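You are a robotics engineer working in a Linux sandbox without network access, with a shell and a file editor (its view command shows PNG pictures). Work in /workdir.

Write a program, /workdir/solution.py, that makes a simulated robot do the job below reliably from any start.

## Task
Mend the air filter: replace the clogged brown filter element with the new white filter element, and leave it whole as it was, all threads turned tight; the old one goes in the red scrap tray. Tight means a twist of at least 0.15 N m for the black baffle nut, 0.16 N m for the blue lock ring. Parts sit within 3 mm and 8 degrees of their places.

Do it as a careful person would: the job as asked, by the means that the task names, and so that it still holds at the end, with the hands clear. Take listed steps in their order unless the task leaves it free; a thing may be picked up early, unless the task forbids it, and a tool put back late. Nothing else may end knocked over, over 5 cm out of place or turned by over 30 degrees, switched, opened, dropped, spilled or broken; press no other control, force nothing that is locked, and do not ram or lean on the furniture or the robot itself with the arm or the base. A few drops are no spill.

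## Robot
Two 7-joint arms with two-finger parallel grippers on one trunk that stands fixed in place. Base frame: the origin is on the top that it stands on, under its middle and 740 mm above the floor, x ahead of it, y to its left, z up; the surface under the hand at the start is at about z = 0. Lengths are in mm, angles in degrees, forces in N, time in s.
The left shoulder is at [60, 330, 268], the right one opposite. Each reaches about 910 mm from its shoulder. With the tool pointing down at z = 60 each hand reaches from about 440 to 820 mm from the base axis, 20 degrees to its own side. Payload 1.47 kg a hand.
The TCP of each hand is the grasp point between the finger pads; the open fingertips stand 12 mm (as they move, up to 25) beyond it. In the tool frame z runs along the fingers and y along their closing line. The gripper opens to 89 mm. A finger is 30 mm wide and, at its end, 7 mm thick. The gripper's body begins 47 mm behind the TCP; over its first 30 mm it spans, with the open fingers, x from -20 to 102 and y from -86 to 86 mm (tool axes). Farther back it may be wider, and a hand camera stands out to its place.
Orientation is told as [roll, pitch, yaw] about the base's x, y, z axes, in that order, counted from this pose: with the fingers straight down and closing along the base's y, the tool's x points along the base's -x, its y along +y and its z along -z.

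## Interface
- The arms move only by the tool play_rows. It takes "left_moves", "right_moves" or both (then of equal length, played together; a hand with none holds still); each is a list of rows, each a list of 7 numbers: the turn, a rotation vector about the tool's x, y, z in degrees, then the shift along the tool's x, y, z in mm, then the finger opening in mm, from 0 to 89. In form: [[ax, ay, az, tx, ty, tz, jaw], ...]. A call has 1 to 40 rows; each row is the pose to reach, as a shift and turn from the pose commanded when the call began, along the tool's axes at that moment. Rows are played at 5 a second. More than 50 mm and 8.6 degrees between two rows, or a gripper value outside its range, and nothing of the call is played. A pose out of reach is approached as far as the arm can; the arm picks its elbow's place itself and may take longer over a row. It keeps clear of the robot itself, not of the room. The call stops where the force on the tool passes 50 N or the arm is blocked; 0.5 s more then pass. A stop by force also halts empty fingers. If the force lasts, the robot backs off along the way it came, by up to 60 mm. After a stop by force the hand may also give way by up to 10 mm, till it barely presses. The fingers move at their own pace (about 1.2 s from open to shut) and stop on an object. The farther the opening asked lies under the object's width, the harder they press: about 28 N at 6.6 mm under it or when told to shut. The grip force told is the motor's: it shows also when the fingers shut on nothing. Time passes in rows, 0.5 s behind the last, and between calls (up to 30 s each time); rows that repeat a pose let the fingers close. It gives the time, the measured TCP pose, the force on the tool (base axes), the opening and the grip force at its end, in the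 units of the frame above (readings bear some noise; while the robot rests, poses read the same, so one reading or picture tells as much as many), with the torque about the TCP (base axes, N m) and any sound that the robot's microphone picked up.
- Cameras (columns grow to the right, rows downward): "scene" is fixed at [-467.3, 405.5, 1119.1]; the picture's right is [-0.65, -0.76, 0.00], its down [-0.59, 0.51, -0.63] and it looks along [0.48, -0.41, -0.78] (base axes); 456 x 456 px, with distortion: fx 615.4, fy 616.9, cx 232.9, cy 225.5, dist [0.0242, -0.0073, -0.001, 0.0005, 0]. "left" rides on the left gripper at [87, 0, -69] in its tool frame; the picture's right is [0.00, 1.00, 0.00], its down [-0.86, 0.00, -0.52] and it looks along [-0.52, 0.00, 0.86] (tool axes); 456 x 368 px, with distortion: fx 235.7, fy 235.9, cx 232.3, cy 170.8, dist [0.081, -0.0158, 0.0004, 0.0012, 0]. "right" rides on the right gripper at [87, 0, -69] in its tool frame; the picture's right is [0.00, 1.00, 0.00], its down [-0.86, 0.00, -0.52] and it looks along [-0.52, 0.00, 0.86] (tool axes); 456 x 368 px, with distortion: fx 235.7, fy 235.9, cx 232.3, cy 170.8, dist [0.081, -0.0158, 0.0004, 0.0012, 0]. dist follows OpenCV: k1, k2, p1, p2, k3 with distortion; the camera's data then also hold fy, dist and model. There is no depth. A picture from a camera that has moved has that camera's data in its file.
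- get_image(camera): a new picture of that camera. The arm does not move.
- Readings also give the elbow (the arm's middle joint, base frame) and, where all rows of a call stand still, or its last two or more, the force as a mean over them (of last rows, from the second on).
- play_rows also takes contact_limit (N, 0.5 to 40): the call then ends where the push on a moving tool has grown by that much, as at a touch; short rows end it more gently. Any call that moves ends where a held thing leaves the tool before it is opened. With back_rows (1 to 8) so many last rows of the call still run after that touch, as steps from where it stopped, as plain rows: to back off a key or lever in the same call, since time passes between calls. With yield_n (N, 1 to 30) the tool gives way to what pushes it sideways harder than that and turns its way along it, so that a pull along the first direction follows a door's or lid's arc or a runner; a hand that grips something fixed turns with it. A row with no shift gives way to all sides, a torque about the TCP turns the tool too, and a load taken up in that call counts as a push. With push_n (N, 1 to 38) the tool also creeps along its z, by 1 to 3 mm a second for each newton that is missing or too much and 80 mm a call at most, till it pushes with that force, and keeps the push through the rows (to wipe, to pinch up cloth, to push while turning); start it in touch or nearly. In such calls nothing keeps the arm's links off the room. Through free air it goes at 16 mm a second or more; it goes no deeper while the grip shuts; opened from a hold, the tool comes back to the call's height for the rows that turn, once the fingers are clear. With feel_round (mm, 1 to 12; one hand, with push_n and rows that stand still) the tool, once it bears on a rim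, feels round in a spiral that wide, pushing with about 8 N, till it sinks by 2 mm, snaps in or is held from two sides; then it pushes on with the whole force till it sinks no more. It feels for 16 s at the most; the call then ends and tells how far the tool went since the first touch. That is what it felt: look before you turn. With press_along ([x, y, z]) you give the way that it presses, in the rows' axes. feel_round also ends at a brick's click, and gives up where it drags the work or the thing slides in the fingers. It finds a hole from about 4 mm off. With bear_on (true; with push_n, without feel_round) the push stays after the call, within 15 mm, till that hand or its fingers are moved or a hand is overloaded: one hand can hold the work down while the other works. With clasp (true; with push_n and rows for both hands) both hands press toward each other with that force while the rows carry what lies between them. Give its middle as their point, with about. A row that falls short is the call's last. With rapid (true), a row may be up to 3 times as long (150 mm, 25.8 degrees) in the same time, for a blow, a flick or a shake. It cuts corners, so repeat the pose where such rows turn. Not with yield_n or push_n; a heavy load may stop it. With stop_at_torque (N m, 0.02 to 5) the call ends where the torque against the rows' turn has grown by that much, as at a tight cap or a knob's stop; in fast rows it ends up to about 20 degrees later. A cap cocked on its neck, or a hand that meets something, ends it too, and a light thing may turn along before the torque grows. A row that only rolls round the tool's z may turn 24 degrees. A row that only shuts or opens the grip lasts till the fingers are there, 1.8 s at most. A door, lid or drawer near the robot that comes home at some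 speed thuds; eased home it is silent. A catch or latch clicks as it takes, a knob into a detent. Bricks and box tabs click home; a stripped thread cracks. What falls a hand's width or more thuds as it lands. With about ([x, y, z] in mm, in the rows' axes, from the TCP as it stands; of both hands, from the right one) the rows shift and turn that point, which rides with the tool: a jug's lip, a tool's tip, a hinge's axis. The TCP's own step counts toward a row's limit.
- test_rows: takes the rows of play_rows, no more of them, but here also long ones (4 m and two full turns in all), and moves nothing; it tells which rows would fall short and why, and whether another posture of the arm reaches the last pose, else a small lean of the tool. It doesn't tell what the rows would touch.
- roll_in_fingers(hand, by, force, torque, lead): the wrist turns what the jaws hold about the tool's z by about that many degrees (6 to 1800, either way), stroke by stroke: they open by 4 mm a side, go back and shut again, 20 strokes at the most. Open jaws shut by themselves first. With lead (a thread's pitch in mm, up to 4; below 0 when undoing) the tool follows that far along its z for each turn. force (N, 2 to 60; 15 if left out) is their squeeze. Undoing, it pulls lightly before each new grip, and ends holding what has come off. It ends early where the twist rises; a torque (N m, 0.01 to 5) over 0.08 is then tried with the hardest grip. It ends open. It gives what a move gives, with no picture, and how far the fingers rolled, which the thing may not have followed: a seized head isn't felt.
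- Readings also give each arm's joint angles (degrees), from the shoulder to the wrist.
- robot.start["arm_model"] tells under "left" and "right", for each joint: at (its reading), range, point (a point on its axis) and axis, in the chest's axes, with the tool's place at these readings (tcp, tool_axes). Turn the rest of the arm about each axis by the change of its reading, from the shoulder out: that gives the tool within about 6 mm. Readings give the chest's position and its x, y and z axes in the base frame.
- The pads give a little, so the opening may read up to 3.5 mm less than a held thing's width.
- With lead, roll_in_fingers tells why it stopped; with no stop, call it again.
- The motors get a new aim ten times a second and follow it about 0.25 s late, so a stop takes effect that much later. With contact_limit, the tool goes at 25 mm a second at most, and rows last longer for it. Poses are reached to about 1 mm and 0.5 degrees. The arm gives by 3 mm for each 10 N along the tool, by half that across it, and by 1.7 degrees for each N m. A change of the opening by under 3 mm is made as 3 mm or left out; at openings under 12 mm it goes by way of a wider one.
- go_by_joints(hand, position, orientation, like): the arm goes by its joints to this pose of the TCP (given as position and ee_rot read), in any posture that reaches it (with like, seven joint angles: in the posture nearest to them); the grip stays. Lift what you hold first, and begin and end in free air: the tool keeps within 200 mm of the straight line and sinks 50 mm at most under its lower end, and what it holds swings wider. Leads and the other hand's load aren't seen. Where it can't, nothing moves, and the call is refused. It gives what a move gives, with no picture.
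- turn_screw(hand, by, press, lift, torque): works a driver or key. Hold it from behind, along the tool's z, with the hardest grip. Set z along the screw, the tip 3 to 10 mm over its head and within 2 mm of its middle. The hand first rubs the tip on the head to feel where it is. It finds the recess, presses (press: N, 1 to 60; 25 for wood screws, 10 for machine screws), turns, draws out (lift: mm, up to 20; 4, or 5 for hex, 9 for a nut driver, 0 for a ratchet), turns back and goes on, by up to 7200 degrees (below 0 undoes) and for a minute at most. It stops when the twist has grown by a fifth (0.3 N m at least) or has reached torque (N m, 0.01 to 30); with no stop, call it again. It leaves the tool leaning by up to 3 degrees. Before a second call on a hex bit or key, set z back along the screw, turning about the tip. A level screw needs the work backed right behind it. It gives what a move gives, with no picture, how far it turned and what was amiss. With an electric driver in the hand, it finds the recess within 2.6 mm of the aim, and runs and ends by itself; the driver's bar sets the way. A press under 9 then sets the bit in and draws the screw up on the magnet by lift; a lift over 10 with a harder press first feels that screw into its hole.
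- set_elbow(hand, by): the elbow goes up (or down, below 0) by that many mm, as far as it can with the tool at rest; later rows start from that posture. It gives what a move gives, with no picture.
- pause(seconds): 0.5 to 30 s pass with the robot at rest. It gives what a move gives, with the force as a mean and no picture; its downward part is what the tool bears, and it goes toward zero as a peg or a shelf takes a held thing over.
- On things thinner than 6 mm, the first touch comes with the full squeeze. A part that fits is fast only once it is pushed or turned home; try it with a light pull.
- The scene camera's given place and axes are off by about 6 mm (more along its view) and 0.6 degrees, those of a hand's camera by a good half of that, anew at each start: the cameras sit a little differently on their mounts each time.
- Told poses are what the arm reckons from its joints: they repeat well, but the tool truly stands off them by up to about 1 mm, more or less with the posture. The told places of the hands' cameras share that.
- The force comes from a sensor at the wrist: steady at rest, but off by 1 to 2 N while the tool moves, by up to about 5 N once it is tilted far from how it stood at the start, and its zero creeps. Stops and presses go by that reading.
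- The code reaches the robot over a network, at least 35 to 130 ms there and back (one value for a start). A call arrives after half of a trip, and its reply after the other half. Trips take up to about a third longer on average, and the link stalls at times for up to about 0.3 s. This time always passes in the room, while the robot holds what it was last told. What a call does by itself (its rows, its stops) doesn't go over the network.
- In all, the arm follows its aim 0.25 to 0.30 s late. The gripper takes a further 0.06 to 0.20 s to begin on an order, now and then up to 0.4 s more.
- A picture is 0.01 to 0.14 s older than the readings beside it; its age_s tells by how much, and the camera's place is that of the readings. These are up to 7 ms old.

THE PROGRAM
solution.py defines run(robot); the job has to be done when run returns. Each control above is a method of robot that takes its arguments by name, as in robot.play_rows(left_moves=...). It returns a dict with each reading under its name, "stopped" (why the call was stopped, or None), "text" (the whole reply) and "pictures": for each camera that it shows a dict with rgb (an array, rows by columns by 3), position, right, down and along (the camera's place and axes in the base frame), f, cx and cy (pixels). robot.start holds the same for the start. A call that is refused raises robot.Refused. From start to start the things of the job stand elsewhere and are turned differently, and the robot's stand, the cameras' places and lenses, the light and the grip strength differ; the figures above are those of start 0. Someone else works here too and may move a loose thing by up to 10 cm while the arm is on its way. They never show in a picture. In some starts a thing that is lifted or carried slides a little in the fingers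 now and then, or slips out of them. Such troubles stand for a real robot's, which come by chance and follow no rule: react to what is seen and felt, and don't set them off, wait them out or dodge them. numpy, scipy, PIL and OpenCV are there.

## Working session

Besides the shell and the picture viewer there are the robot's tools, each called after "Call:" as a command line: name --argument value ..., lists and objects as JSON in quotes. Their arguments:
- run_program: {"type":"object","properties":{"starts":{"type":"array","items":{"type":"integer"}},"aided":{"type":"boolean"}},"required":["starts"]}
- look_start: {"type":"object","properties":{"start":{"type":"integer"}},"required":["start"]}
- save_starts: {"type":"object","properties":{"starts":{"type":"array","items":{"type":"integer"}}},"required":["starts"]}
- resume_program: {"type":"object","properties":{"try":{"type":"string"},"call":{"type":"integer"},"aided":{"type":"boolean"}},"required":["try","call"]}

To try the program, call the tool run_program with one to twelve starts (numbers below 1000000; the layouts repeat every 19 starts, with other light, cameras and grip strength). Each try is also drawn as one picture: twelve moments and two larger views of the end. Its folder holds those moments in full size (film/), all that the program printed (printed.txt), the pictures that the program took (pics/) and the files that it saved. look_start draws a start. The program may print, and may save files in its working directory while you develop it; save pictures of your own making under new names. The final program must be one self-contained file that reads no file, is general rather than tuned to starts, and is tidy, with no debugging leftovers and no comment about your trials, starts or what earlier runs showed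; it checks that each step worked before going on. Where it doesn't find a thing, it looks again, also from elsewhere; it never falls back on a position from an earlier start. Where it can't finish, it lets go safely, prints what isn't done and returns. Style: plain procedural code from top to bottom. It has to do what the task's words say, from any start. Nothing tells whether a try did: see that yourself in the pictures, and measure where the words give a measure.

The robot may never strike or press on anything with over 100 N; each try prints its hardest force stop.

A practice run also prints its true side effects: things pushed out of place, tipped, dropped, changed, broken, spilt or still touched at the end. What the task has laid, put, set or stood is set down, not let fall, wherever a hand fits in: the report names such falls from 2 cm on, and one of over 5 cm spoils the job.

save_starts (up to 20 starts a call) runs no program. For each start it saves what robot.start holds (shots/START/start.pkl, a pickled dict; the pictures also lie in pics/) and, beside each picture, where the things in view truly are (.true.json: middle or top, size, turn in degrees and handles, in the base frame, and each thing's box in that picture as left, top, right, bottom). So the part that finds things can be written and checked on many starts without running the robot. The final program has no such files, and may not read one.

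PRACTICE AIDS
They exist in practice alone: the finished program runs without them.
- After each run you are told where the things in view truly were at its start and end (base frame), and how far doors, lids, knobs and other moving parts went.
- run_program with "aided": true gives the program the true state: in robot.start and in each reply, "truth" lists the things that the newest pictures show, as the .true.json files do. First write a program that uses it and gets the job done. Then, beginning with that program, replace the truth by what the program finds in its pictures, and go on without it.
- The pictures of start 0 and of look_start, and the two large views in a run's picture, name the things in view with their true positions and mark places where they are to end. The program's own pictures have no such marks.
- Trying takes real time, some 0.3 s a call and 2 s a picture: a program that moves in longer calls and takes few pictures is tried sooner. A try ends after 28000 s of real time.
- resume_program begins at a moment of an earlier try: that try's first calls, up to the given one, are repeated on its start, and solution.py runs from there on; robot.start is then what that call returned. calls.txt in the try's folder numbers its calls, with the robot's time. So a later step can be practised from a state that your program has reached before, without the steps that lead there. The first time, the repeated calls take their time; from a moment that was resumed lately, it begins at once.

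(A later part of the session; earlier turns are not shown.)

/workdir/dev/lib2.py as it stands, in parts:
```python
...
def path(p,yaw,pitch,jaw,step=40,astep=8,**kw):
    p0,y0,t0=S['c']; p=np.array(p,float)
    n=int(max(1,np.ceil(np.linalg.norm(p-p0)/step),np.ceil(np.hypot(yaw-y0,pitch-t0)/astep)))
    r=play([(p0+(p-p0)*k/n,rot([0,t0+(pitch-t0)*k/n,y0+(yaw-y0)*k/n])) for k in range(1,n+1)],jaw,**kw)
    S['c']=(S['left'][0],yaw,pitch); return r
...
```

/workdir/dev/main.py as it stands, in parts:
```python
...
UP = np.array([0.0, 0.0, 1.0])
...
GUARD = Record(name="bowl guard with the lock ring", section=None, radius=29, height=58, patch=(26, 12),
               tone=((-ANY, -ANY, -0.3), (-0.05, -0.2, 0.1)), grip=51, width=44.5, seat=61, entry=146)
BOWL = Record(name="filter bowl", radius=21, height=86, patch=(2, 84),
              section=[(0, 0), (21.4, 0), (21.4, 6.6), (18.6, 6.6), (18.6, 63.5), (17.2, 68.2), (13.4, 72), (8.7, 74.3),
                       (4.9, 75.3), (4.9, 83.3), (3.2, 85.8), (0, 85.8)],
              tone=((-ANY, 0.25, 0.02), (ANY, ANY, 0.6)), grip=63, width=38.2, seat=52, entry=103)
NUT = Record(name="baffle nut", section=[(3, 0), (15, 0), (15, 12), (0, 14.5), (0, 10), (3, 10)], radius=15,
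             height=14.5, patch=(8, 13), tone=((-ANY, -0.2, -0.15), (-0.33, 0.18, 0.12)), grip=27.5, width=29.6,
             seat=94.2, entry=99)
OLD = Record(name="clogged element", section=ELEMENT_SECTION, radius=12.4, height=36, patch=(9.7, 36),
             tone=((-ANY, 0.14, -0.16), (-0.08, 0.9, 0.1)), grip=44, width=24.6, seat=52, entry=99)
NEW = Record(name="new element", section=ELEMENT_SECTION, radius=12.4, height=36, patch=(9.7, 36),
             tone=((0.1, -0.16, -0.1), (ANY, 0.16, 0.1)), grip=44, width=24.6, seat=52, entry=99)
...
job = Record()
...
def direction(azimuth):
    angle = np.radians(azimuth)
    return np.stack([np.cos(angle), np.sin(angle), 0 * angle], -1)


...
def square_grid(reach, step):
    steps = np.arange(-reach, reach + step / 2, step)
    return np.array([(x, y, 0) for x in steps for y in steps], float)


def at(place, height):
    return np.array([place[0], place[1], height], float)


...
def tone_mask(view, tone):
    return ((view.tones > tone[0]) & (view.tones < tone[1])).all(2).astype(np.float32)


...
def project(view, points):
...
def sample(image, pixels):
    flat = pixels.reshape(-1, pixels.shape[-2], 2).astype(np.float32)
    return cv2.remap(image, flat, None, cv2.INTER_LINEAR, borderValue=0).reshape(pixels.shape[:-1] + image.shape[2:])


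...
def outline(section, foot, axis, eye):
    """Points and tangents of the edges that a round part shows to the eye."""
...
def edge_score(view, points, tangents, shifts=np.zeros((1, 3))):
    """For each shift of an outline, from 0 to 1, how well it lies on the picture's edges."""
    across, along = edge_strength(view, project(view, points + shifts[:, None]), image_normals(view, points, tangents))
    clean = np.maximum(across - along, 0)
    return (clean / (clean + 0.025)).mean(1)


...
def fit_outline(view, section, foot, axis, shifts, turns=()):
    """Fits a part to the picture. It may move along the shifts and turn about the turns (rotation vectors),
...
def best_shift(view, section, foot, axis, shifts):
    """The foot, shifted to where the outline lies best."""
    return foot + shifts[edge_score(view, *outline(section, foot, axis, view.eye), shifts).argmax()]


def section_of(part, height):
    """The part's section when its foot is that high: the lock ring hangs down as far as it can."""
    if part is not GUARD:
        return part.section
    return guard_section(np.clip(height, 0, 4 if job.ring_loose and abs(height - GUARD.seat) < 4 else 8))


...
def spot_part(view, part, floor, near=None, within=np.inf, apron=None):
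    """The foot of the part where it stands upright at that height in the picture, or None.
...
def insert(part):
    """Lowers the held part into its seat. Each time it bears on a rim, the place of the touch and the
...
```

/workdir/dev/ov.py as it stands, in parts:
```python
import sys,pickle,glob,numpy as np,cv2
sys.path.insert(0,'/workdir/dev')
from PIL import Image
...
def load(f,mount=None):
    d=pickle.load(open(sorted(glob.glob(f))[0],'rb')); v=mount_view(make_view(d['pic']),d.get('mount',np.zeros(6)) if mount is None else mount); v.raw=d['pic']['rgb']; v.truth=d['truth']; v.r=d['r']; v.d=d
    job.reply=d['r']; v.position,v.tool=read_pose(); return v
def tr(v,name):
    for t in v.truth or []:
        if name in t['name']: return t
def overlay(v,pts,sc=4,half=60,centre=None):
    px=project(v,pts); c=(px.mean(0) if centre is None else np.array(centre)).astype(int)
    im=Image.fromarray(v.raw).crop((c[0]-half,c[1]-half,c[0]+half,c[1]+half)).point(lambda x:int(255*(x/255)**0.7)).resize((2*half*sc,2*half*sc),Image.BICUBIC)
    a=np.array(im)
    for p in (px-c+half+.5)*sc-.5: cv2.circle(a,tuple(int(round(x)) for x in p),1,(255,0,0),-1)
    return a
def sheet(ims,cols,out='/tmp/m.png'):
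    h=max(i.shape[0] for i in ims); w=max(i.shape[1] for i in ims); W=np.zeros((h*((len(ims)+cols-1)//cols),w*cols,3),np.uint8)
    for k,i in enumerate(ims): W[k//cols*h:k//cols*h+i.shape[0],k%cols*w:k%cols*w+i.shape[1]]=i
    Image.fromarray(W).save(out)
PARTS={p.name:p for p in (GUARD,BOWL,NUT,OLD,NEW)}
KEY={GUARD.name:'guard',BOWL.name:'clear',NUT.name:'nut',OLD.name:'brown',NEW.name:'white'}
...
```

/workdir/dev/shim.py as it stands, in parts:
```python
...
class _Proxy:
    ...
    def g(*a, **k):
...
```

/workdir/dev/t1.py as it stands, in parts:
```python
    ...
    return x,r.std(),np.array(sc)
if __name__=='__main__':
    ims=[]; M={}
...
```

View /tmp/m.png

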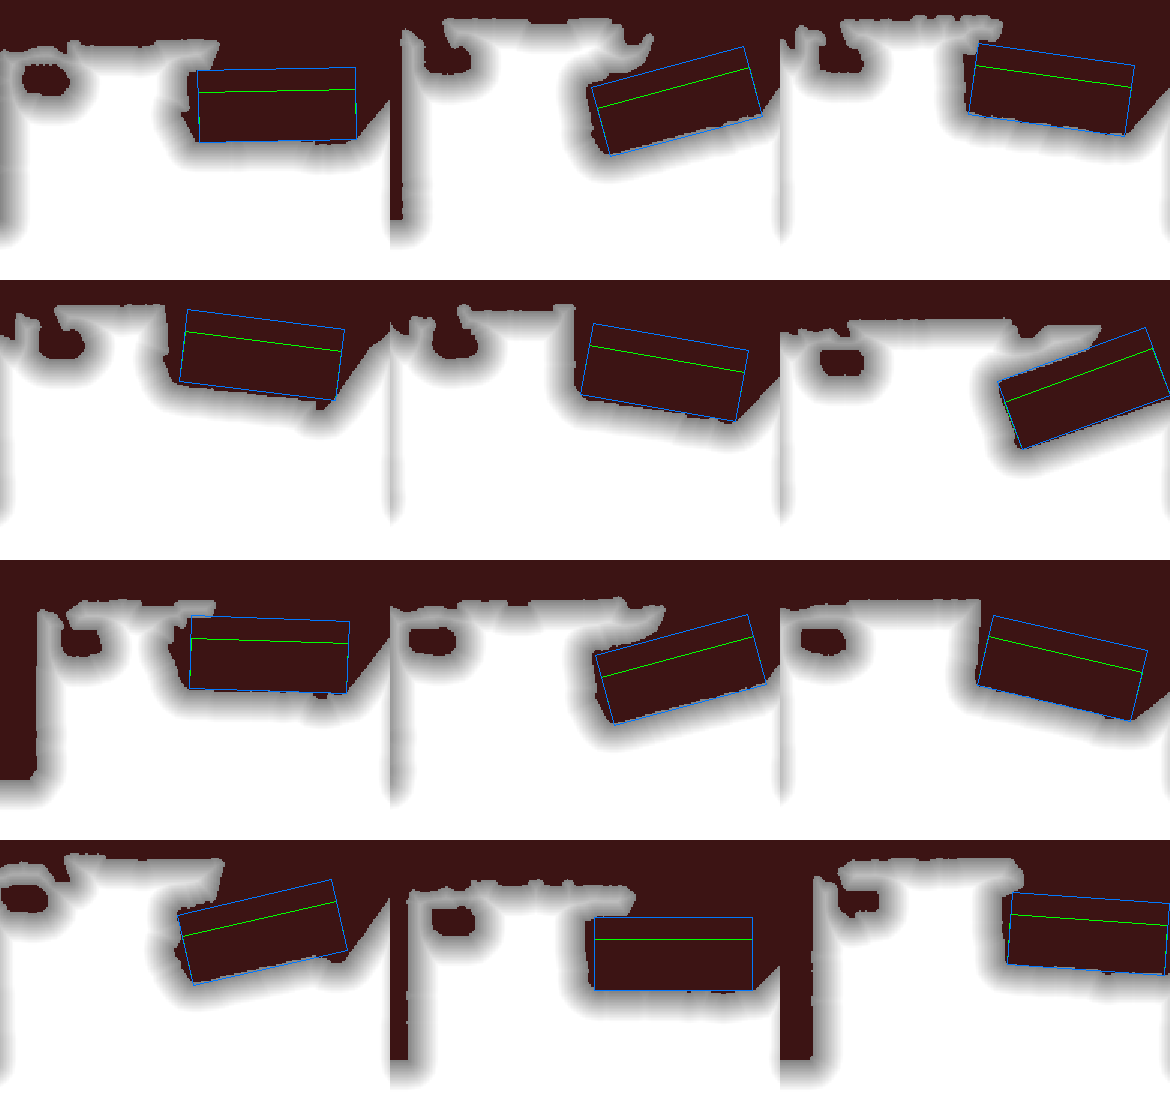

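View /tmp/n.png

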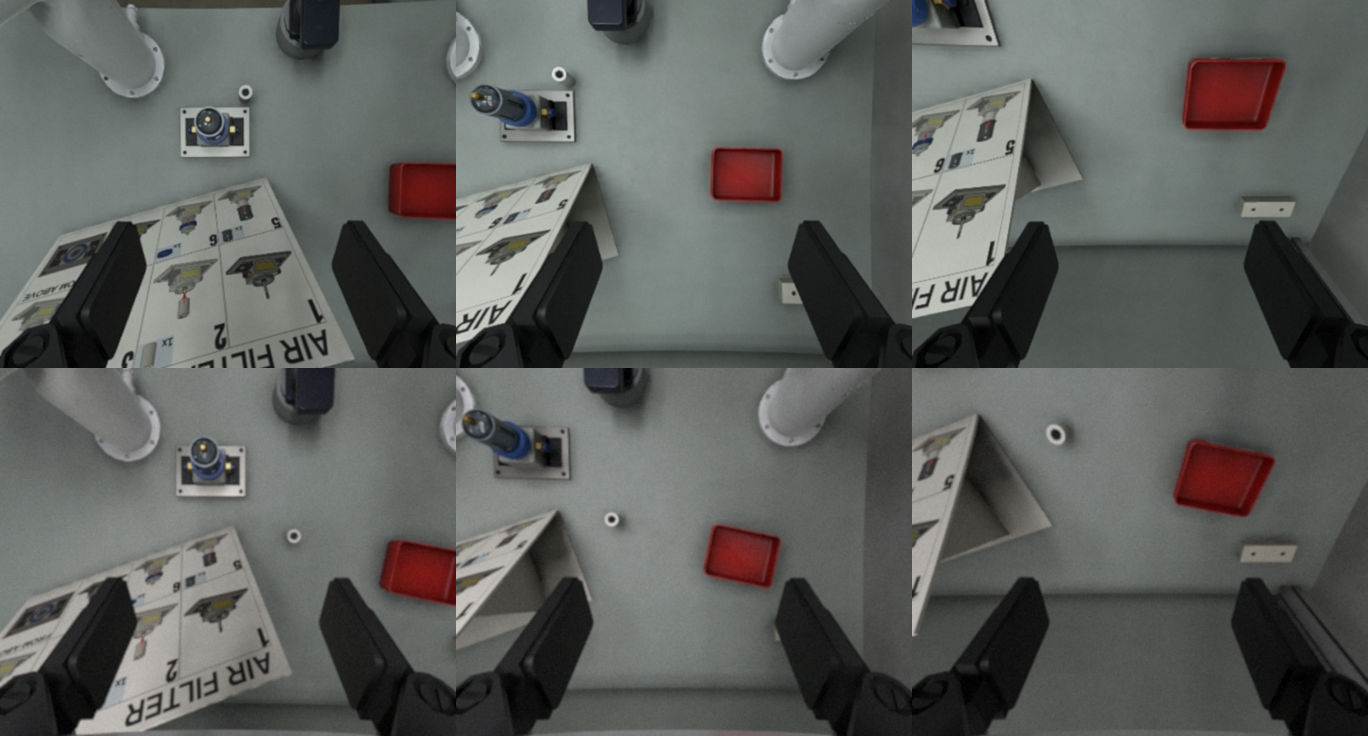

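```bash
cd /workdir && cat > dev/t13.py <<'EOF'
import sys,time; sys.path.insert(0,'/workdir/dev')
from ov import *
from multiprocessing import Pool
for p,t,m in ((GUARD,(96,),4),(BOWL,(92,),80),(NUT,(88,180),7),(OLD,(90,),18),(NEW,(90,),18)): p.tilts=t; p.mark=m
def foot_height(part,axis):
    r,h=np.array(section_of(part,0)).T
    return (r*np.hypot(*axis[:2])-h*axis[2]).max()
def fit_resting(view,part,foot,axis,reach,step=1):
    section=section_of(part,foot[2])
    foot=best_shift(view,section,foot,axis,square_grid(reach,step))
    return fit_outline(view,section,foot,axis,3*np.eye(3)[:2],[4*UP])
def tone_spots(view,part,near,height):
    grid=at(near,height)+np.dstack([*np.mgrid[-320:320:2,-320:320:2],np.zeros((320,320))])
    mask=sample(tone_mask(view,part.tone),project(view,grid))
    size=max(part.patch[0],5)/3
    blob=cv2.GaussianBlur(mask,(0,0),size)-cv2.GaussianBlur(mask,(0,0),3*size)
    table=cv2.GaussianBlur(sample(view.bare,project(view,grid*[1,1,0])),(0,0),12)
    peaks=(blob>0.1)&(blob>=cv2.dilate(blob,np.ones((9,9),np.uint8)))&(table>0.15)
    return grid[peaks][np.argsort(-(blob*np.sqrt(table))[peaks])][:4]
def spot_fallen(view,part,near):
    guesses=[]
    shifts=square_grid(10,2)
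    for spot in tone_spots(view,part,near,part.radius):
        for tilt in np.radians(part.tilts):
            for az in range(0,360 if tilt<3 else 1,12):
                axis=np.sin(tilt)*direction(az)+np.cos(tilt)*UP
                foot=at(spot-part.mark*axis,foot_height(part,axis))
                sc=edge_score(view,*outline(section_of(part,foot[2]),foot,axis,view.eye),shifts)
                guesses.append((sc.max(),foot+shifts[sc.argmax()],axis))
    guesses.sort(key=lambda g:-g[0])
    return sorted([fit_resting(view,part,f,a,2) for _,f,a in guesses[:6]],key=lambda g:-g[2])
def one(f):
    cv2.setNumThreads(1)
    v=load(f); nm=v.d['stack'][-1][6:]; part=PARTS[nm]; t=tr(v,KEY[nm]); job.ring_loose=True
    t0=time.time(); g=spot_fallen(v,part,v.position); dt=time.time()-t0
    up=[]
    import main
    def fs(view,part,foot,reach):
        r=fit_resting(view,part,foot,UP,reach); up.append(r); return r[0],r[2]
    main.fit_standing=fs; spot_part(v,part,0,v.position,400,apron=part.radius+20)
    up.sort(key=lambda g:-g[2]); allg=sorted(g+up,key=lambda g:-g[2])
    s='%s %s %-6s'%(f.split('/')[-2][9:],f.split('/')[-1][:9],KEY[nm])
    if not allg: return s+' NONE truth %s'%(t and (t['centre'],t['tilt'])),None
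    foot,axis,sc=allg[0]; c=foot+axis*part.height/2; tilt=np.degrees(np.arccos(np.clip(axis[2],-1,1)))
    err=np.linalg.norm(c-t['centre']) if t else 999
    tt=t and (t['tilt'] if part not in (OLD,NEW) else min(t['tilt'],180-t['tilt']))
    ok=t and err<6 and abs(tilt-tt)<15
    other=[x[2] for x in allg if np.linalg.norm(x[0]+x[1]*part.height/2-c)>12 or abs(x[1]@axis)<0.8 or (x[1]@axis<0 and part not in (OLD,NEW))]
    return s+' %s sc %.2f other %.2f err %.1f tilt %d/%s t %.1f'%('ok ' if ok else 'BAD',sc,max(other+[0]),err,tilt,t and t['tilt'],dt),(None if ok else overlay(v,outline(section_of(part,foot[2]),foot,axis,v.eye)[0],sc=2,half=50))
if __name__=='__main__':
    fs=sorted(glob.glob('/workdir/runs/033_start*/*%s*.pkl'%sys.argv[1]))
    with Pool(8) as P: R=P.map(one,fs)
    R.sort(key=lambda r:r[0].split()[2])
    for r in R: print(r[0])
    ims=[r[1] for r in R if r[1] is not None]
    if ims: sheet(ims,6)
EOF
nproc; time python3 dev/t13.py dropA
```

```text
2
0 023_dropA brown  ok  sc 0.82 other 0.50 err 0.6 tilt 90/90 t 1.6
1 023_dropA brown  BAD sc 0.59 other 0.58 err 11.6 tilt 0/26 t 1.6
10 023_dropA brown  BAD sc 0.54 other 0.51 err 294.0 tilt 90/0 t 1.7
11 023_dropA brown  ok  sc 0.80 other 0.58 err 0.8 tilt 90/90 t 1.0
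13 023_dropA brown  ok  sc 0.79 other 0.35 err 0.4 tilt 90/90 t 1.4
14 023_dropA brown  ok  sc 0.77 other 0.45 err 0.5 tilt 90/90 t 1.1
17 023_dropA brown  ok  sc 0.89 other 0.55 err 1.2 tilt 0/0 t 1.6
2 023_dropA brown  BAD sc 0.46 other 0.40 err 395.8 tilt 90/90 t 1.4
4 023_dropA brown  ok  sc 0.86 other 0.50 err 0.3 tilt 90/90 t 1.6
6 023_dropA brown  BAD sc 0.33 other 0.17 err 269.2 tilt 0/85 t 0.1
7 023_dropA brown  ok  sc 0.83 other 0.59 err 1.7 tilt 0/180 t 0.8
9 023_dropA brown  ok  sc 0.76 other 0.47 err 1.9 tilt 90/90 t 1.5
0 015_dropA clear  ok  sc 0.54 other 0.44 err 0.9 tilt 92/92 t 2.2
1 015_dropA clear  BAD sc 0.40 other 0.36 err 230.3 tilt 0/92 t 2.9
10 015_dropA clear  ok  sc 0.49 other 0.42 err 0.3 tilt 92/92 t 2.8
11 015_dropA clear  ok  sc 0.57 other 0.41 err 1.4 tilt 92/92 t 1.6
13 015_dropA clear  ok  sc 0.54 other 0.39 err 0.4 tilt 92/92 t 2.2
14 015_dropA clear  ok  sc 0.43 other 0.39 err 0.7 tilt 92/91 t 1.0
17 015_dropA clear  ok  sc 0.42 other 0.35 err 4.1 tilt 92/92 t 1.1
2 015_dropA clear  BAD sc 0.40 other 0.26 err 199.1 tilt 0/89 t 0.1
4 015_dropA clear  ok  sc 0.50 other 0.39 err 1.1 tilt 92/92 t 2.8
6 015_dropA clear  BAD sc 0.31 other 0.29 err 333.8 tilt 92/92 t 2.7
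7 015_dropA clear  ok  sc 0.39 other 0.35 err 4.6 tilt 92/100 t 1.7
9 015_dropA clear  ok  sc 0.50 other 0.40 err 3.6 tilt 92/92 t 2.3
0 011_dropA guard  ok  sc 0.73 other 0.49 err 1.0 tilt 0/0 t 1.2
1 011_dropA guard  ok  sc 0.72 other 0.50 err 1.3 tilt 0/0 t 1.2
10 011_dropA guard  ok  sc 0.71 other 0.45 err 0.9 tilt 0/0 t 1.1
11 011_dropA guard  BAD sc 0.57 other 0.40 err 20.9 tilt 0/121 t 1.2
13 011_dropA guard  ok  sc 0.74 other 0.49 err 1.4 tilt 0/0 t 1.2
14 011_dropA guard  ok  sc 0.67 other 0.45 err 0.3 tilt 0/0 t 1.2
17 011_dropA guard  ok  sc 0.68 other 0.42 err 2.6 tilt 96/96 t 1.3
2 011_dropA guard  ok  sc 0.72 other 0.48 err 1.3 tilt 0/0 t 1.2
4 011_dropA guard  ok  sc 0.71 other 0.49 err 0.7 tilt 0/0 t 1.2
6 011_dropA guard  ok  sc 0.64 other 0.41 err 2.7 tilt 96/96 t 1.2
7 011_dropA guard  ok  sc 0.70 other 0.38 err 1.6 tilt 0/0 t 1.2
9 011_dropA guard  BAD sc 0.38 other 0.23 err 7.0 tilt 0/99 t 0.0
0 019_dropA nut    BAD sc 0.74 other 0.72 err 9.1 tilt 0/87 t 1.4
1 019_dropA nut    ok  sc 0.81 other 0.68 err 0.3 tilt 0/0 t 1.5
10 019_dropA nut    BAD sc 0.51 other 0.48 err 116.0 tilt 0/0 t 1.4
11 019_dropA nut    ok  sc 0.73 other 0.61 err 0.9 tilt 0/0 t 1.6
13 019_dropA nut    BAD sc 0.59 other 0.58 err 132.7 tilt 88/87 t 1.6
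14 019_dropA nut    BAD sc 0.71 other 0.71 err 2.2 tilt 0/180 t 1.6
17 019_dropA nut    BAD sc 0.82 other 0.72 err 7.8 tilt 0/87 t 1.6
2 019_dropA nut    ok  sc 0.80 other 0.67 err 0.7 tilt 0/0 t 1.6
4 019_dropA nut    BAD sc 0.56 other 0.52 err 80.2 tilt 0/17 t 1.6
6 019_dropA nut    BAD sc 0.61 other 0.50 err 61.6 tilt 88/0 t 1.5
7 019_dropA nut    ok  sc 0.77 other 0.64 err 0.8 tilt 0/0 t 1.7
9 019_dropA nut    ok  sc 0.77 other 0.74 err 0.9 tilt 180/180 t 0.5
0 029_dropA white  ok  sc 0.67 other 0.60 err 1.1 tilt 90/90 t 1.6
1 029_dropA white  ok  sc 0.73 other 0.59 err 1.2 tilt 0/180 t 1.6
10 029_dropA white  BAD sc 0.60 other 0.53 err 124.4 tilt 90/90 t 1.6
11 032_dropA white  ok  sc 0.39 other 0.39 err 1.9 tilt 90/90 t 1.8
13 029_dropA white  BAD sc 0.56 other 0.54 err 169.6 tilt 90/90 t 1.7
14 029_dropA white  BAD sc 0.47 other 0.46 err 300.1 tilt 90/90 t 1.6
17 029_dropA white  ok  sc 0.71 other 0.64 err 1.7 tilt 90/90 t 1.7
2 029_dropA white  ok  sc 0.83 other 0.50 err 0.3 tilt 0/0 t 1.7
4 029_dropA white  BAD sc 0.43 other 0.31 err 142.3 tilt 90/90 t 1.7
6 029_dropA white  BAD sc 0.55 other 0.48 err 392.3 tilt 90/0 t 1.6
7 029_dropA white  ok  sc 0.57 other 0.48 err 2.1 tilt 90/90 t 1.7
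9 029_dropA white  BAD sc 0.57 other 0.56 err 30.8 tilt 90/70 t 0.9
real	0m19.708s
user	0m36.252s
sys	0m1.837s
```

```bash
cd /workdir && ls && ls dev && wc -l dev/main.py && sed -n 1,420p dev/main.py
```

```text
__pycache__
dev
mk.sh
mkexp.sh
pics
runs
shots
solution.py
start0
summ.py
ang.py
crop.py
e1.py
e10.py
e11.py
e12.py
e13.py
e14.py
e15.py
e16.py
e17.py
e18.py
e2.py
e3.py
e4.py
e5.py
e6.py
e7.py
e8.py
e9.py
elb.py
lib0.py
lib1.py
lib2.py
lib3.py
main.py
main_v1.py
mont.py
ov.py
shim.py
slides.py
t1.py
t10.py
t11.py
t12.py
t13.py
t2.py
t3.py
t4.py
t5.py
t6.py
t7.py
t8.py
t9.py
vis.py
1040 dev/main.py
"""Replaces the element of the air filter, with the left arm and its hand camera.

Lengths are in mm, angles in degrees, forces in N and torques in N m.
A pose is (x, y, z, yaw, pitch) of the left TCP. A part's foot is the middle of its lower end.
"""
from types import SimpleNamespace as Record

import cv2
import numpy as np
from scipy.optimize import least_squares
from scipy.spatial.transform import Rotation

UP = np.array([0.0, 0.0, 1.0])
FINGERS_DOWN = np.diag([-1.0, 1.0, -1.0])
ANY = 9.0

# The robot's own fixed bodies, as upright cylinders (x, y, radius, top).
ROBOT_BODIES = [(0, 0, 55, 900), (50, 0, 37, 145), (60, 330, 66, 900), (60, -330, 66, 400)]
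RIGHT_ARM_AWAY = [-150, 15, 45, 110, 0, 50, 90]
LEFT_SHOULDER = (60, 330)
WORK_YAW = 225
TURNING_PLACES = [(240, 0), (240, 100), (320, 150), (210, -90)]
SURVEY_POSES = [(300, -130, 380, 0, 30), (330, 130, 380, 0, 30), (300, 110, 330, 0, 0)]
FURTHER_POSES = [(230, -200, 350, 0, 10), (260, -60, 330, 60, 10), (380, 160, 340, 90, 0), (240, -120, 340, 225, 0)]
MAP_CELL = 4
MAP_POINTS = np.dstack([*np.mgrid[-100:700:MAP_CELL, -600:600:MAP_CELL], np.zeros((200, 300))])


def guard_section(hang):
    """Section of the bowl guard with the lock ring, which hangs that far below the guard's foot."""
    return [(25.5, -hang), (29, -hang), (29, 16.3 - hang), (22.5, 16.3 - hang), (22.5, 58), (20.25, 58),
            (20.25, 0), (25.5, 0)]


# How the hand works a thread: its pitch, the TCP's distance from the axis and its height when the thread
# is tight, the yaws between which it strokes, and the twist that is needed and that it aims at.
RING_THREAD = Record(name="lock ring", pitch=30, offset=7.6, height=80.4, yaws=(-10, 70), lead=2.0, turns=2.0,
                     width=57.6, needed=0.16, aim=0.34)
NUT_THREAD = Record(name="baffle nut", pitch=0, offset=0.0, height=115.5, yaws=(170, 262), lead=1.0, turns=6.2,
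                    width=29.6, needed=0.15, aim=0.27)

# section: outline (radius, height); patch: (radius, height) of a circle that has the part's tone;
# tone: limits of brightness, warmth and greenness against the table; grip: TCP above the foot;
# width: opening that reads when it is held; seat: foot height in the filter; entry: highest foot
# height at which it can touch the filter on the way there.
ELEMENT_SECTION = [(7, 0), (12.25, 0), (12.25, 36), (7, 36)]
GUARD = Record(name="bowl guard with the lock ring", section=None, radius=29, height=58, patch=(26, 12),
               tone=((-ANY, -ANY, -0.3), (-0.05, -0.2, 0.1)), grip=51, width=44.5, seat=61, entry=146)
BOWL = Record(name="filter bowl", radius=21, height=86, patch=(2, 84),
              section=[(0, 0), (21.4, 0), (21.4, 6.6), (18.6, 6.6), (18.6, 63.5), (17.2, 68.2), (13.4, 72), (8.7, 74.3),
                       (4.9, 75.3), (4.9, 83.3), (3.2, 85.8), (0, 85.8)],
              tone=((-ANY, 0.25, 0.02), (ANY, ANY, 0.6)), grip=63, width=38.2, seat=52, entry=103)
NUT = Record(name="baffle nut", section=[(3, 0), (15, 0), (15, 12), (0, 14.5), (0, 10), (3, 10)], radius=15,
             height=14.5, patch=(8, 13), tone=((-ANY, -0.2, -0.15), (-0.33, 0.18, 0.12)), grip=27.5, width=29.6,
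             seat=94.2, entry=99)
OLD = Record(name="clogged element", section=ELEMENT_SECTION, radius=12.4, height=36, patch=(9.7, 36),
             tone=((-ANY, 0.14, -0.16), (-0.08, 0.9, 0.1)), grip=44, width=24.6, seat=52, entry=99)
NEW = Record(name="new element", section=ELEMENT_SECTION, radius=12.4, height=36, patch=(9.7, 36),
             tone=((0.1, -0.16, -0.1), (ANY, 0.16, 0.1)), grip=44, width=24.6, seat=52, entry=99)
TRAY_TONE = ((-ANY, 0.42, -ANY), (ANY, ANY, -0.22))
TRAY_SIZE, TRAY_RIM, TRAY_FLOOR = (100, 130), 35, 4

for _p, _t, _n in ((GUARD, RING_THREAD, 'guard'), (BOWL, None, 'bowl'), (NUT, NUT_THREAD, 'nut'), (OLD, None, 'element'), (NEW, None, 'element')):
    _p.thread, _p.section_name = _t, _n

job = Record()


class Trouble(Exception):
    """A step did not work."""


class NoWay(Trouble):
    """The arm cannot get to a pose."""


# ------------------------------------------------------------------------------------------------ geometry

def unit(vectors):
    return vectors / (np.linalg.norm(vectors, axis=-1, keepdims=True) + 1e-9)


def direction(azimuth):
    angle = np.radians(azimuth)
    return np.stack([np.cos(angle), np.sin(angle), 0 * angle], -1)


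def circle(radius, count=12):
    return radius * direction(np.arange(count) * 360 / count)


def square_grid(reach, step):
    steps = np.arange(-reach, reach + step / 2, step)
    return np.array([(x, y, 0) for x in steps for y in steps], float)


def at(place, height):
    return np.array([place[0], place[1], height], float)


def apart(a, b):
    return np.linalg.norm(np.asarray(a)[..., :2] - np.asarray(b)[..., :2], axis=-1)


def tool_axes(yaw, pitch=0.0, roll=0.0):
    angles = np.stack(np.broadcast_arrays(roll, pitch, yaw), -1)
    return Rotation.from_euler("xyz", angles, degrees=True).as_matrix() @ FINGERS_DOWN


def pose_of(position, yaw, pitch=0.0):
    return np.array([*position, yaw, pitch], float)


def raised(pose, by):
    return pose + [0, 0, by, 0, 0]


def line(start, end, step=35.0, turn=7.5):
    """Poses from after start up to end, no more than a step and a turn apart."""
    change = end - start
    count = int(np.ceil(max(np.linalg.norm(change[:3]) / step, np.linalg.norm(change[3:]) / turn, 1)))
    return start + change * np.arange(1, count + 1)[:, None] / count


# ------------------------------------------------------------------------------------------------ moving

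def read_pose(hand="left"):
    roll, pitch, yaw = job.reply[hand + "_ee_rot"]
    return np.array(job.reply[hand + "_position"], float), tool_axes(yaw, pitch, roll)


def read_twist():
    return job.reply["left_torque"][2]


def read_force():
    return np.array(job.reply["left_contact_force"], float)


def track(gain):
    """Draws the reckoning of the commanded pose, on which all rows build, towards the measured pose."""
    position, axes = read_pose()
    turn = Rotation.from_matrix(job.axes.T @ axes).as_rotvec()
    job.position = job.position + gain * (position - job.position)
    job.axes = job.axes @ Rotation.from_rotvec(gain * turn).as_matrix()


def adopt_measured_pose():
    job.position, job.axes = read_pose()
    _, pitch, yaw = job.reply["left_ee_rot"]
    job.pose = pose_of(job.position, job.pose[3] + (yaw - job.pose[3] + 180) % 360 - 180, pitch)


def make_rows(way, position, axes, jaw):
    turns = Rotation.from_matrix(axes.T @ tool_axes(way[:, 3], way[:, 4])).as_rotvec(degrees=True)
    return np.column_stack([turns, (way[:, :3] - position) @ axes, np.full(len(way), jaw)]).tolist()


def take_reply(reply, pose):
    """Notes where a move has ended, and checks that a held part is still there. Returns why it stopped."""
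    job.reply = reply
    stopped = reply["stopped"] or ("out of reach" if "out of reach" in reply["text"] else None)
    if stopped:
        adopt_measured_pose()
    else:
        job.pose, job.position, job.axes = pose, pose[:3], tool_axes(*pose[3:])
    if job.held and (reply["left_gripper_width"] < job.held.part.width - 4 or reply["left_grasp_force"] < 3):
        part, job.held = job.held.part, None
        job.last_known[part.name] = job.position
        raise Trouble(f"the {part.name} slipped out of the fingers")
    return stopped


def follow(way, **limits):
    """Plays the poses. Returns True if one of the given limits ended the way early."""
    for first in range(0, len(way), 40):
        poses = way[first:first + 40]
        rows = make_rows(poses, job.position, job.axes, job.jaw)
        stopped = take_reply(job.robot.play_rows(left_moves=rows, **limits), poses[-1])
        if stopped and (not limits or stopped == "out of reach"):
            raise Trouble(f"the arm was stopped ({stopped})")
        if stopped:
            return True
    return False


def move(pose, step=35.0):
    """Goes straight to the pose through free air."""
    follow(line(job.pose, pose, step))
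    track(1.0 if np.linalg.norm(read_pose()[0] - job.position) > 1.3 else 0.3)


def feel(pose, step, limit):
    """Goes straight towards the pose. Returns True if it touched something on the way."""
    return follow(line(job.pose, pose, step), contact_limit=limit)


def set_jaw(opening):
    job.jaw = float(opening)
    follow(job.pose[None])


def squeeze(width):
    """Shuts the fingers on a thing of that width. Returns whether they found it."""
    set_jaw(width - 7.5)
    return abs(job.reply["left_gripper_width"] - width) < 2.5 and job.reply["left_grasp_force"] > 8


def arm_chain(hand, joints):
    """The places of an arm's joints, and the position and axes of its tool, at these joint angles."""
    model = job.robot.start["arm_model"][hand]
    turns = unit(np.array(model["axis"])) * (joints - np.array(model["at"]))[:, None]
    axes, shift, places = np.eye(3), np.array(job.robot.start["chest position"], float), []
    for point, turn in zip(np.array(model["point"]), Rotation.from_rotvec(turns, degrees=True).as_matrix()):
        places.append(axes @ point + shift)
        shift, axes = shift + axes @ (point - turn @ point), axes @ turn
    return places, axes @ model["tcp"] + shift, axes @ np.array(model["tool_axes"]).T


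def posture(pose, like=None):
    """Joint angles of the left arm for the pose, or None. The elbow stands high, or else as in the posture
    given, and never further out than the shoulder, for there is a wall at that side."""
    low, high = np.array(job.robot.start["arm_model"]["left"]["range"]).T
    wanted = tool_axes(*pose[3:])

    def errors(joints):
        places, position, axes = arm_chain("left", joints)
        elbow = places[3] - places[1]
        sideways = np.cross(unit(at(places[4] - places[1], 0)), elbow)[2]
        liking = [joints[0] / 80, sideways / 30] if like is None else (joints - like) / 20
        beyond = np.maximum(np.maximum(low + 4 - joints, joints - high + 4), 0)
        return np.concatenate([position - pose[:3], 200 * (axes - wanted).ravel(), beyond,
                               [max(elbow[1] + 5, 0) / 8], liking])

    fit = least_squares(errors, [30, -10, 20, 120, 0, 60, pose[3] - 125] if like is None else like, max_nfev=40)
    return fit.x if np.abs(fit.fun[:19]).max() < 2 and fit.fun[19] < 5 else None


def hops(start, start_joints, end, end_joints, depth=4):
    """Poses and postures up to the end, so close that going by joints keeps the tool near the straight line."""
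    joints = (start_joints + end_joints) / 2
    first, middle, last = (np.append(position, 100 * axes[:, 2]) for _, position, axes in
                           (arm_chain("left", angles) for angles in (start_joints, joints, end_joints)))
    if depth == 0 or np.linalg.norm(middle - (first + last) / 2) < 9:
        return [(end, end_joints)]
    pose = (start + end) / 2
    joints = posture(pose, joints)
    if joints is None:
        raise NoWay(f"{np.round(pose)} is out of reach")
    return hops(start, start_joints, pose, joints, depth - 1) + hops(pose, joints, end, end_joints, depth - 1)


def swing_to(goal):
    """Goes to the pose by joints. Rows would leave the elbow's place to the arm, which does not see the room."""
    goal_joints = posture(goal)
    if goal_joints is None:
        raise NoWay(f"{np.round(goal)} is out of reach")
    for pose, joints in hops(job.pose, np.array(job.reply["left_joint angles"], float), goal, goal_joints):
        try:
            reply = job.robot.go_by_joints(hand="left", position=pose[:3].tolist(), like=joints.tolist(),
                                           orientation=[0.0, float(pose[4]), float((pose[3] + 180) % 360 - 180)])
        except job.robot.Refused as refusal:
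            raise NoWay(f"the arm cannot go to {np.round(pose)} ({refusal})")
        stopped = take_reply(reply, pose)
        if stopped:
            raise Trouble(f"the arm was stopped ({stopped})")


def put_right_arm_away():
    """Swings the right arm out to its own side, where it neither hides nor hinders anything."""
    position, axes = read_pose("right")
    _, pitch, yaw = job.reply["right_ee_rot"]
    way = line(pose_of(position, yaw, pitch), pose_of((330, -560, 450), yaw, pitch))
    job.robot.play_rows(right_moves=make_rows(way, position, axes, 89.0))
    _, position, axes = arm_chain("right", RIGHT_ARM_AWAY)
    orientation = Rotation.from_matrix(axes @ FINGERS_DOWN).as_euler("xyz", degrees=True)
    job.reply = job.robot.go_by_joints(hand="right", position=position.tolist(), orientation=orientation.tolist(),
                                       like=RIGHT_ARM_AWAY)
    if np.linalg.norm(read_pose("right")[0] - position) > 40:
        raise Trouble("the right arm did not get out of the way")


# ------------------------------------------------------------------------------------------------ keeping clear

def on_filter(part):
    place = job.places.get(part.name)
    return place is not None and job.axis is not None and apart(place, job.axis) < 8


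def filter_top():
    return max([99] + [part.seat + part.height for part in (GUARD, BOWL, NUT) if on_filter(part)])


def obstacles(without=None):
    """The known things as upright cylinders (x, y, radius, top)."""
    things = list(ROBOT_BODIES)
    if job.axis is not None and not (without and on_filter(without)):
        things += [(*job.axis[:2], 30, 70), (*job.axis[:2], 22, filter_top()), (*job.axis[:2], 58, 48)]
    if job.tray is not None and without is not OLD:
        things.append((*job.tray[:2], 76, TRAY_RIM))
    for part in (GUARD, BOWL, NUT, OLD, NEW):
        place = job.places.get(part.name)
        if place is not None and part is not without and not on_filter(part):
            things.append((*place[:2], part.radius, place[2] + part.height))
    return np.array(things, float)


def clearance(poses, jaw, without=None):
    """For each pose, the least gap between the hand and the known things or the mapped clutter."""
    half = jaw / 2
    balls = np.array([(0, side * (half + out), z, radius) for side in (-1, 1)
                      for out, z, radius in ((3, 10, 15), (10, -15, 17), (22, -55, 22))]
                     + [(0, -18, -105, 38), (0, 18, -105, 38), (0, 0, -160, 48), (0, 0, -230, 55),
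                        (55, 0, -100, 25), (88, 0, -80, 32)])
    centres = poses[:, None, :3] + balls[:, :3] @ tool_axes(poses[:, 3], poses[:, 4]).transpose(0, 2, 1)
    things = obstacles(without)
    gaps = np.maximum(apart(centres[:, :, None], things) - things[:, 2], centres[..., 2:] - things[:, 3]).min(2)
    clutter = room_at(centres) + 0.15 * centres[..., 2] + 1000 * (centres[..., 2] > 320)
    return (np.minimum(gaps, clutter) - balls[:, 3]).min(1)


def room_at(points):
    """Distance along the table to the nearest clutter that is none of the job's things."""
    cells = np.round((points[..., :2] - MAP_POINTS[0, 0, :2]) / MAP_CELL).astype(int)
    cells = np.clip(cells, 0, np.array(job.room.shape) - 1)
    return job.room[cells[..., 0], cells[..., 1]]


def cramp(poses):
    """How much too near to the shoulder the wrist is, so that rows would push the elbow out to the wall."""
    wrists = poses[..., :3] - 270 * tool_axes(poses[..., 3], poses[..., 4])[..., 2]
    return np.maximum(285 - apart(wrists, LEFT_SHOULDER), 0)


def slack(part):
    """The room kept under a carried part, in case it slides in the fingers."""
    return 10 + 0.3 * part.height


def travel(goal):
    """Goes to the pose over the top of everything, by a place with room to turn where that is needed."""
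    height = filter_top() + 42
    if job.held:
        height = filter_top() + job.held.part.grip + 8 * (job.held.part is GUARD) + slack(job.held.part)
    start, end = (raised(pose, max(height - pose[2], 0)) for pose in (job.pose, goal))
    routes = [[end]] + [[pose_of(at(place, start[2]), *start[3:]), pose_of(at(place, end[2]), *end[3:]), end]
                        for place in TURNING_PLACES]

    def effort(route):
        way = np.vstack([line(a, b) for a, b in zip([start] + route, route)])
        return len(way) + np.maximum(20 - clearance(way, job.jaw), 0).sum()

    routes.sort(key=effort)
    if start[2] > job.pose[2] + 1:
        if cramp(start):
            swing_to(start)
        else:
            move(start, 20)
    for route in routes:
        try:
            for corner in route:
                swing_to(corner)
            break
        except NoWay:
            if route is routes[-1]:
                raise
    if end[2] > goal[2] + 1:
        if cramp(goal):
            swing_to(goal)
        elif feel(goal, 5, 8):
            move(raised(job.pose, 20))
            raise Trouble("the hand met something on its way down")


def best_pose(poses, costs):
    """The index of the cheapest pose in reach. Poses like those already tried for this step come last."""
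    costs = costs + 0.4 * cramp(poses)
    for tried in job.tried_poses:
        costs = costs + 30 * ((apart(poses, tried) < 30) & (abs(poses[:, 3:] - tried[3:]).max(1) < 20))
    for index in np.argsort(costs)[:40]:
        if posture(poses[index]) is not None and posture(raised(poses[index], 110)) is not None:
            job.tried_poses.append(poses[index])
            return index
    raise NoWay(f"the hand cannot get to {np.round(poses[costs.argmin(), :3])}")


# ------------------------------------------------------------------------------------------------ pictures

def look():
    """Takes a picture with the left hand's camera and prepares it."""
    picture = job.robot.get_image(camera="left")["pictures"]["left"]
    view = make_view(picture)
    view.position, view.tool = read_pose()
    return mount_view(view, job.mount)


def make_view(picture):
    rgb = cv2.GaussianBlur(picture["rgb"].astype(np.float32), (0, 0), 0.8)
    level = cv2.GaussianBlur(rgb, (0, 0), 4) + 25
    mix = np.float32([[1 / 3, 1.2, -0.6], [1 / 3, 0, 1.2], [1 / 3, -1.2, -0.6]])
    slopes = [cv2.Sobel(rgb, cv2.CV_32F, dx, 1 - dx) / 8 / level @ mix for dx in (1, 0)]
    bare = bare_table(slopes, rgb)
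    return Record(slopes=slopes, bare=bare, tones=tones_against(rgb, bare),
                  told_eye=np.array(picture["position"], float),
                  told_axes=np.column_stack([picture[key] for key in ("right", "down", "along")]),
                  matrix=np.array([[picture["f"], 0, picture["cx"]],
                                   [0, picture.get("fy", picture["f"]), picture["cy"]], [0, 0, 1]]),
                  dist=np.array(picture.get("dist", np.zeros(5)), float))


def bare_table(slopes, rgb):
    """Mask of the bare table: the largest smooth stretch that reaches into the picture's upper half."""
    slope = np.linalg.norm(cv2.GaussianBlur(np.dstack(slopes), (0, 0), 1.0), axis=2)
    smooth = (slope < max(0.011, 2.5 * np.median(slope))).astype(np.uint8)
    _, labels = cv2.connectedComponents(cv2.erode(smooth, cv2.getStructuringElement(cv2.MORPH_ELLIPSE, (9, 9))))
    upper = slice(len(labels) // 2)
    sizes = np.bincount(labels[upper].ravel(), weights=rgb[upper].min(2).ravel(), minlength=2)
    table = (labels == 1 + sizes[1:].argmax()).astype(np.uint8)
    return cv2.dilate(table, cv2.getStructuringElement(cv2.MORPH_ELLIPSE, (13, 13))).astype(np.float32)
```

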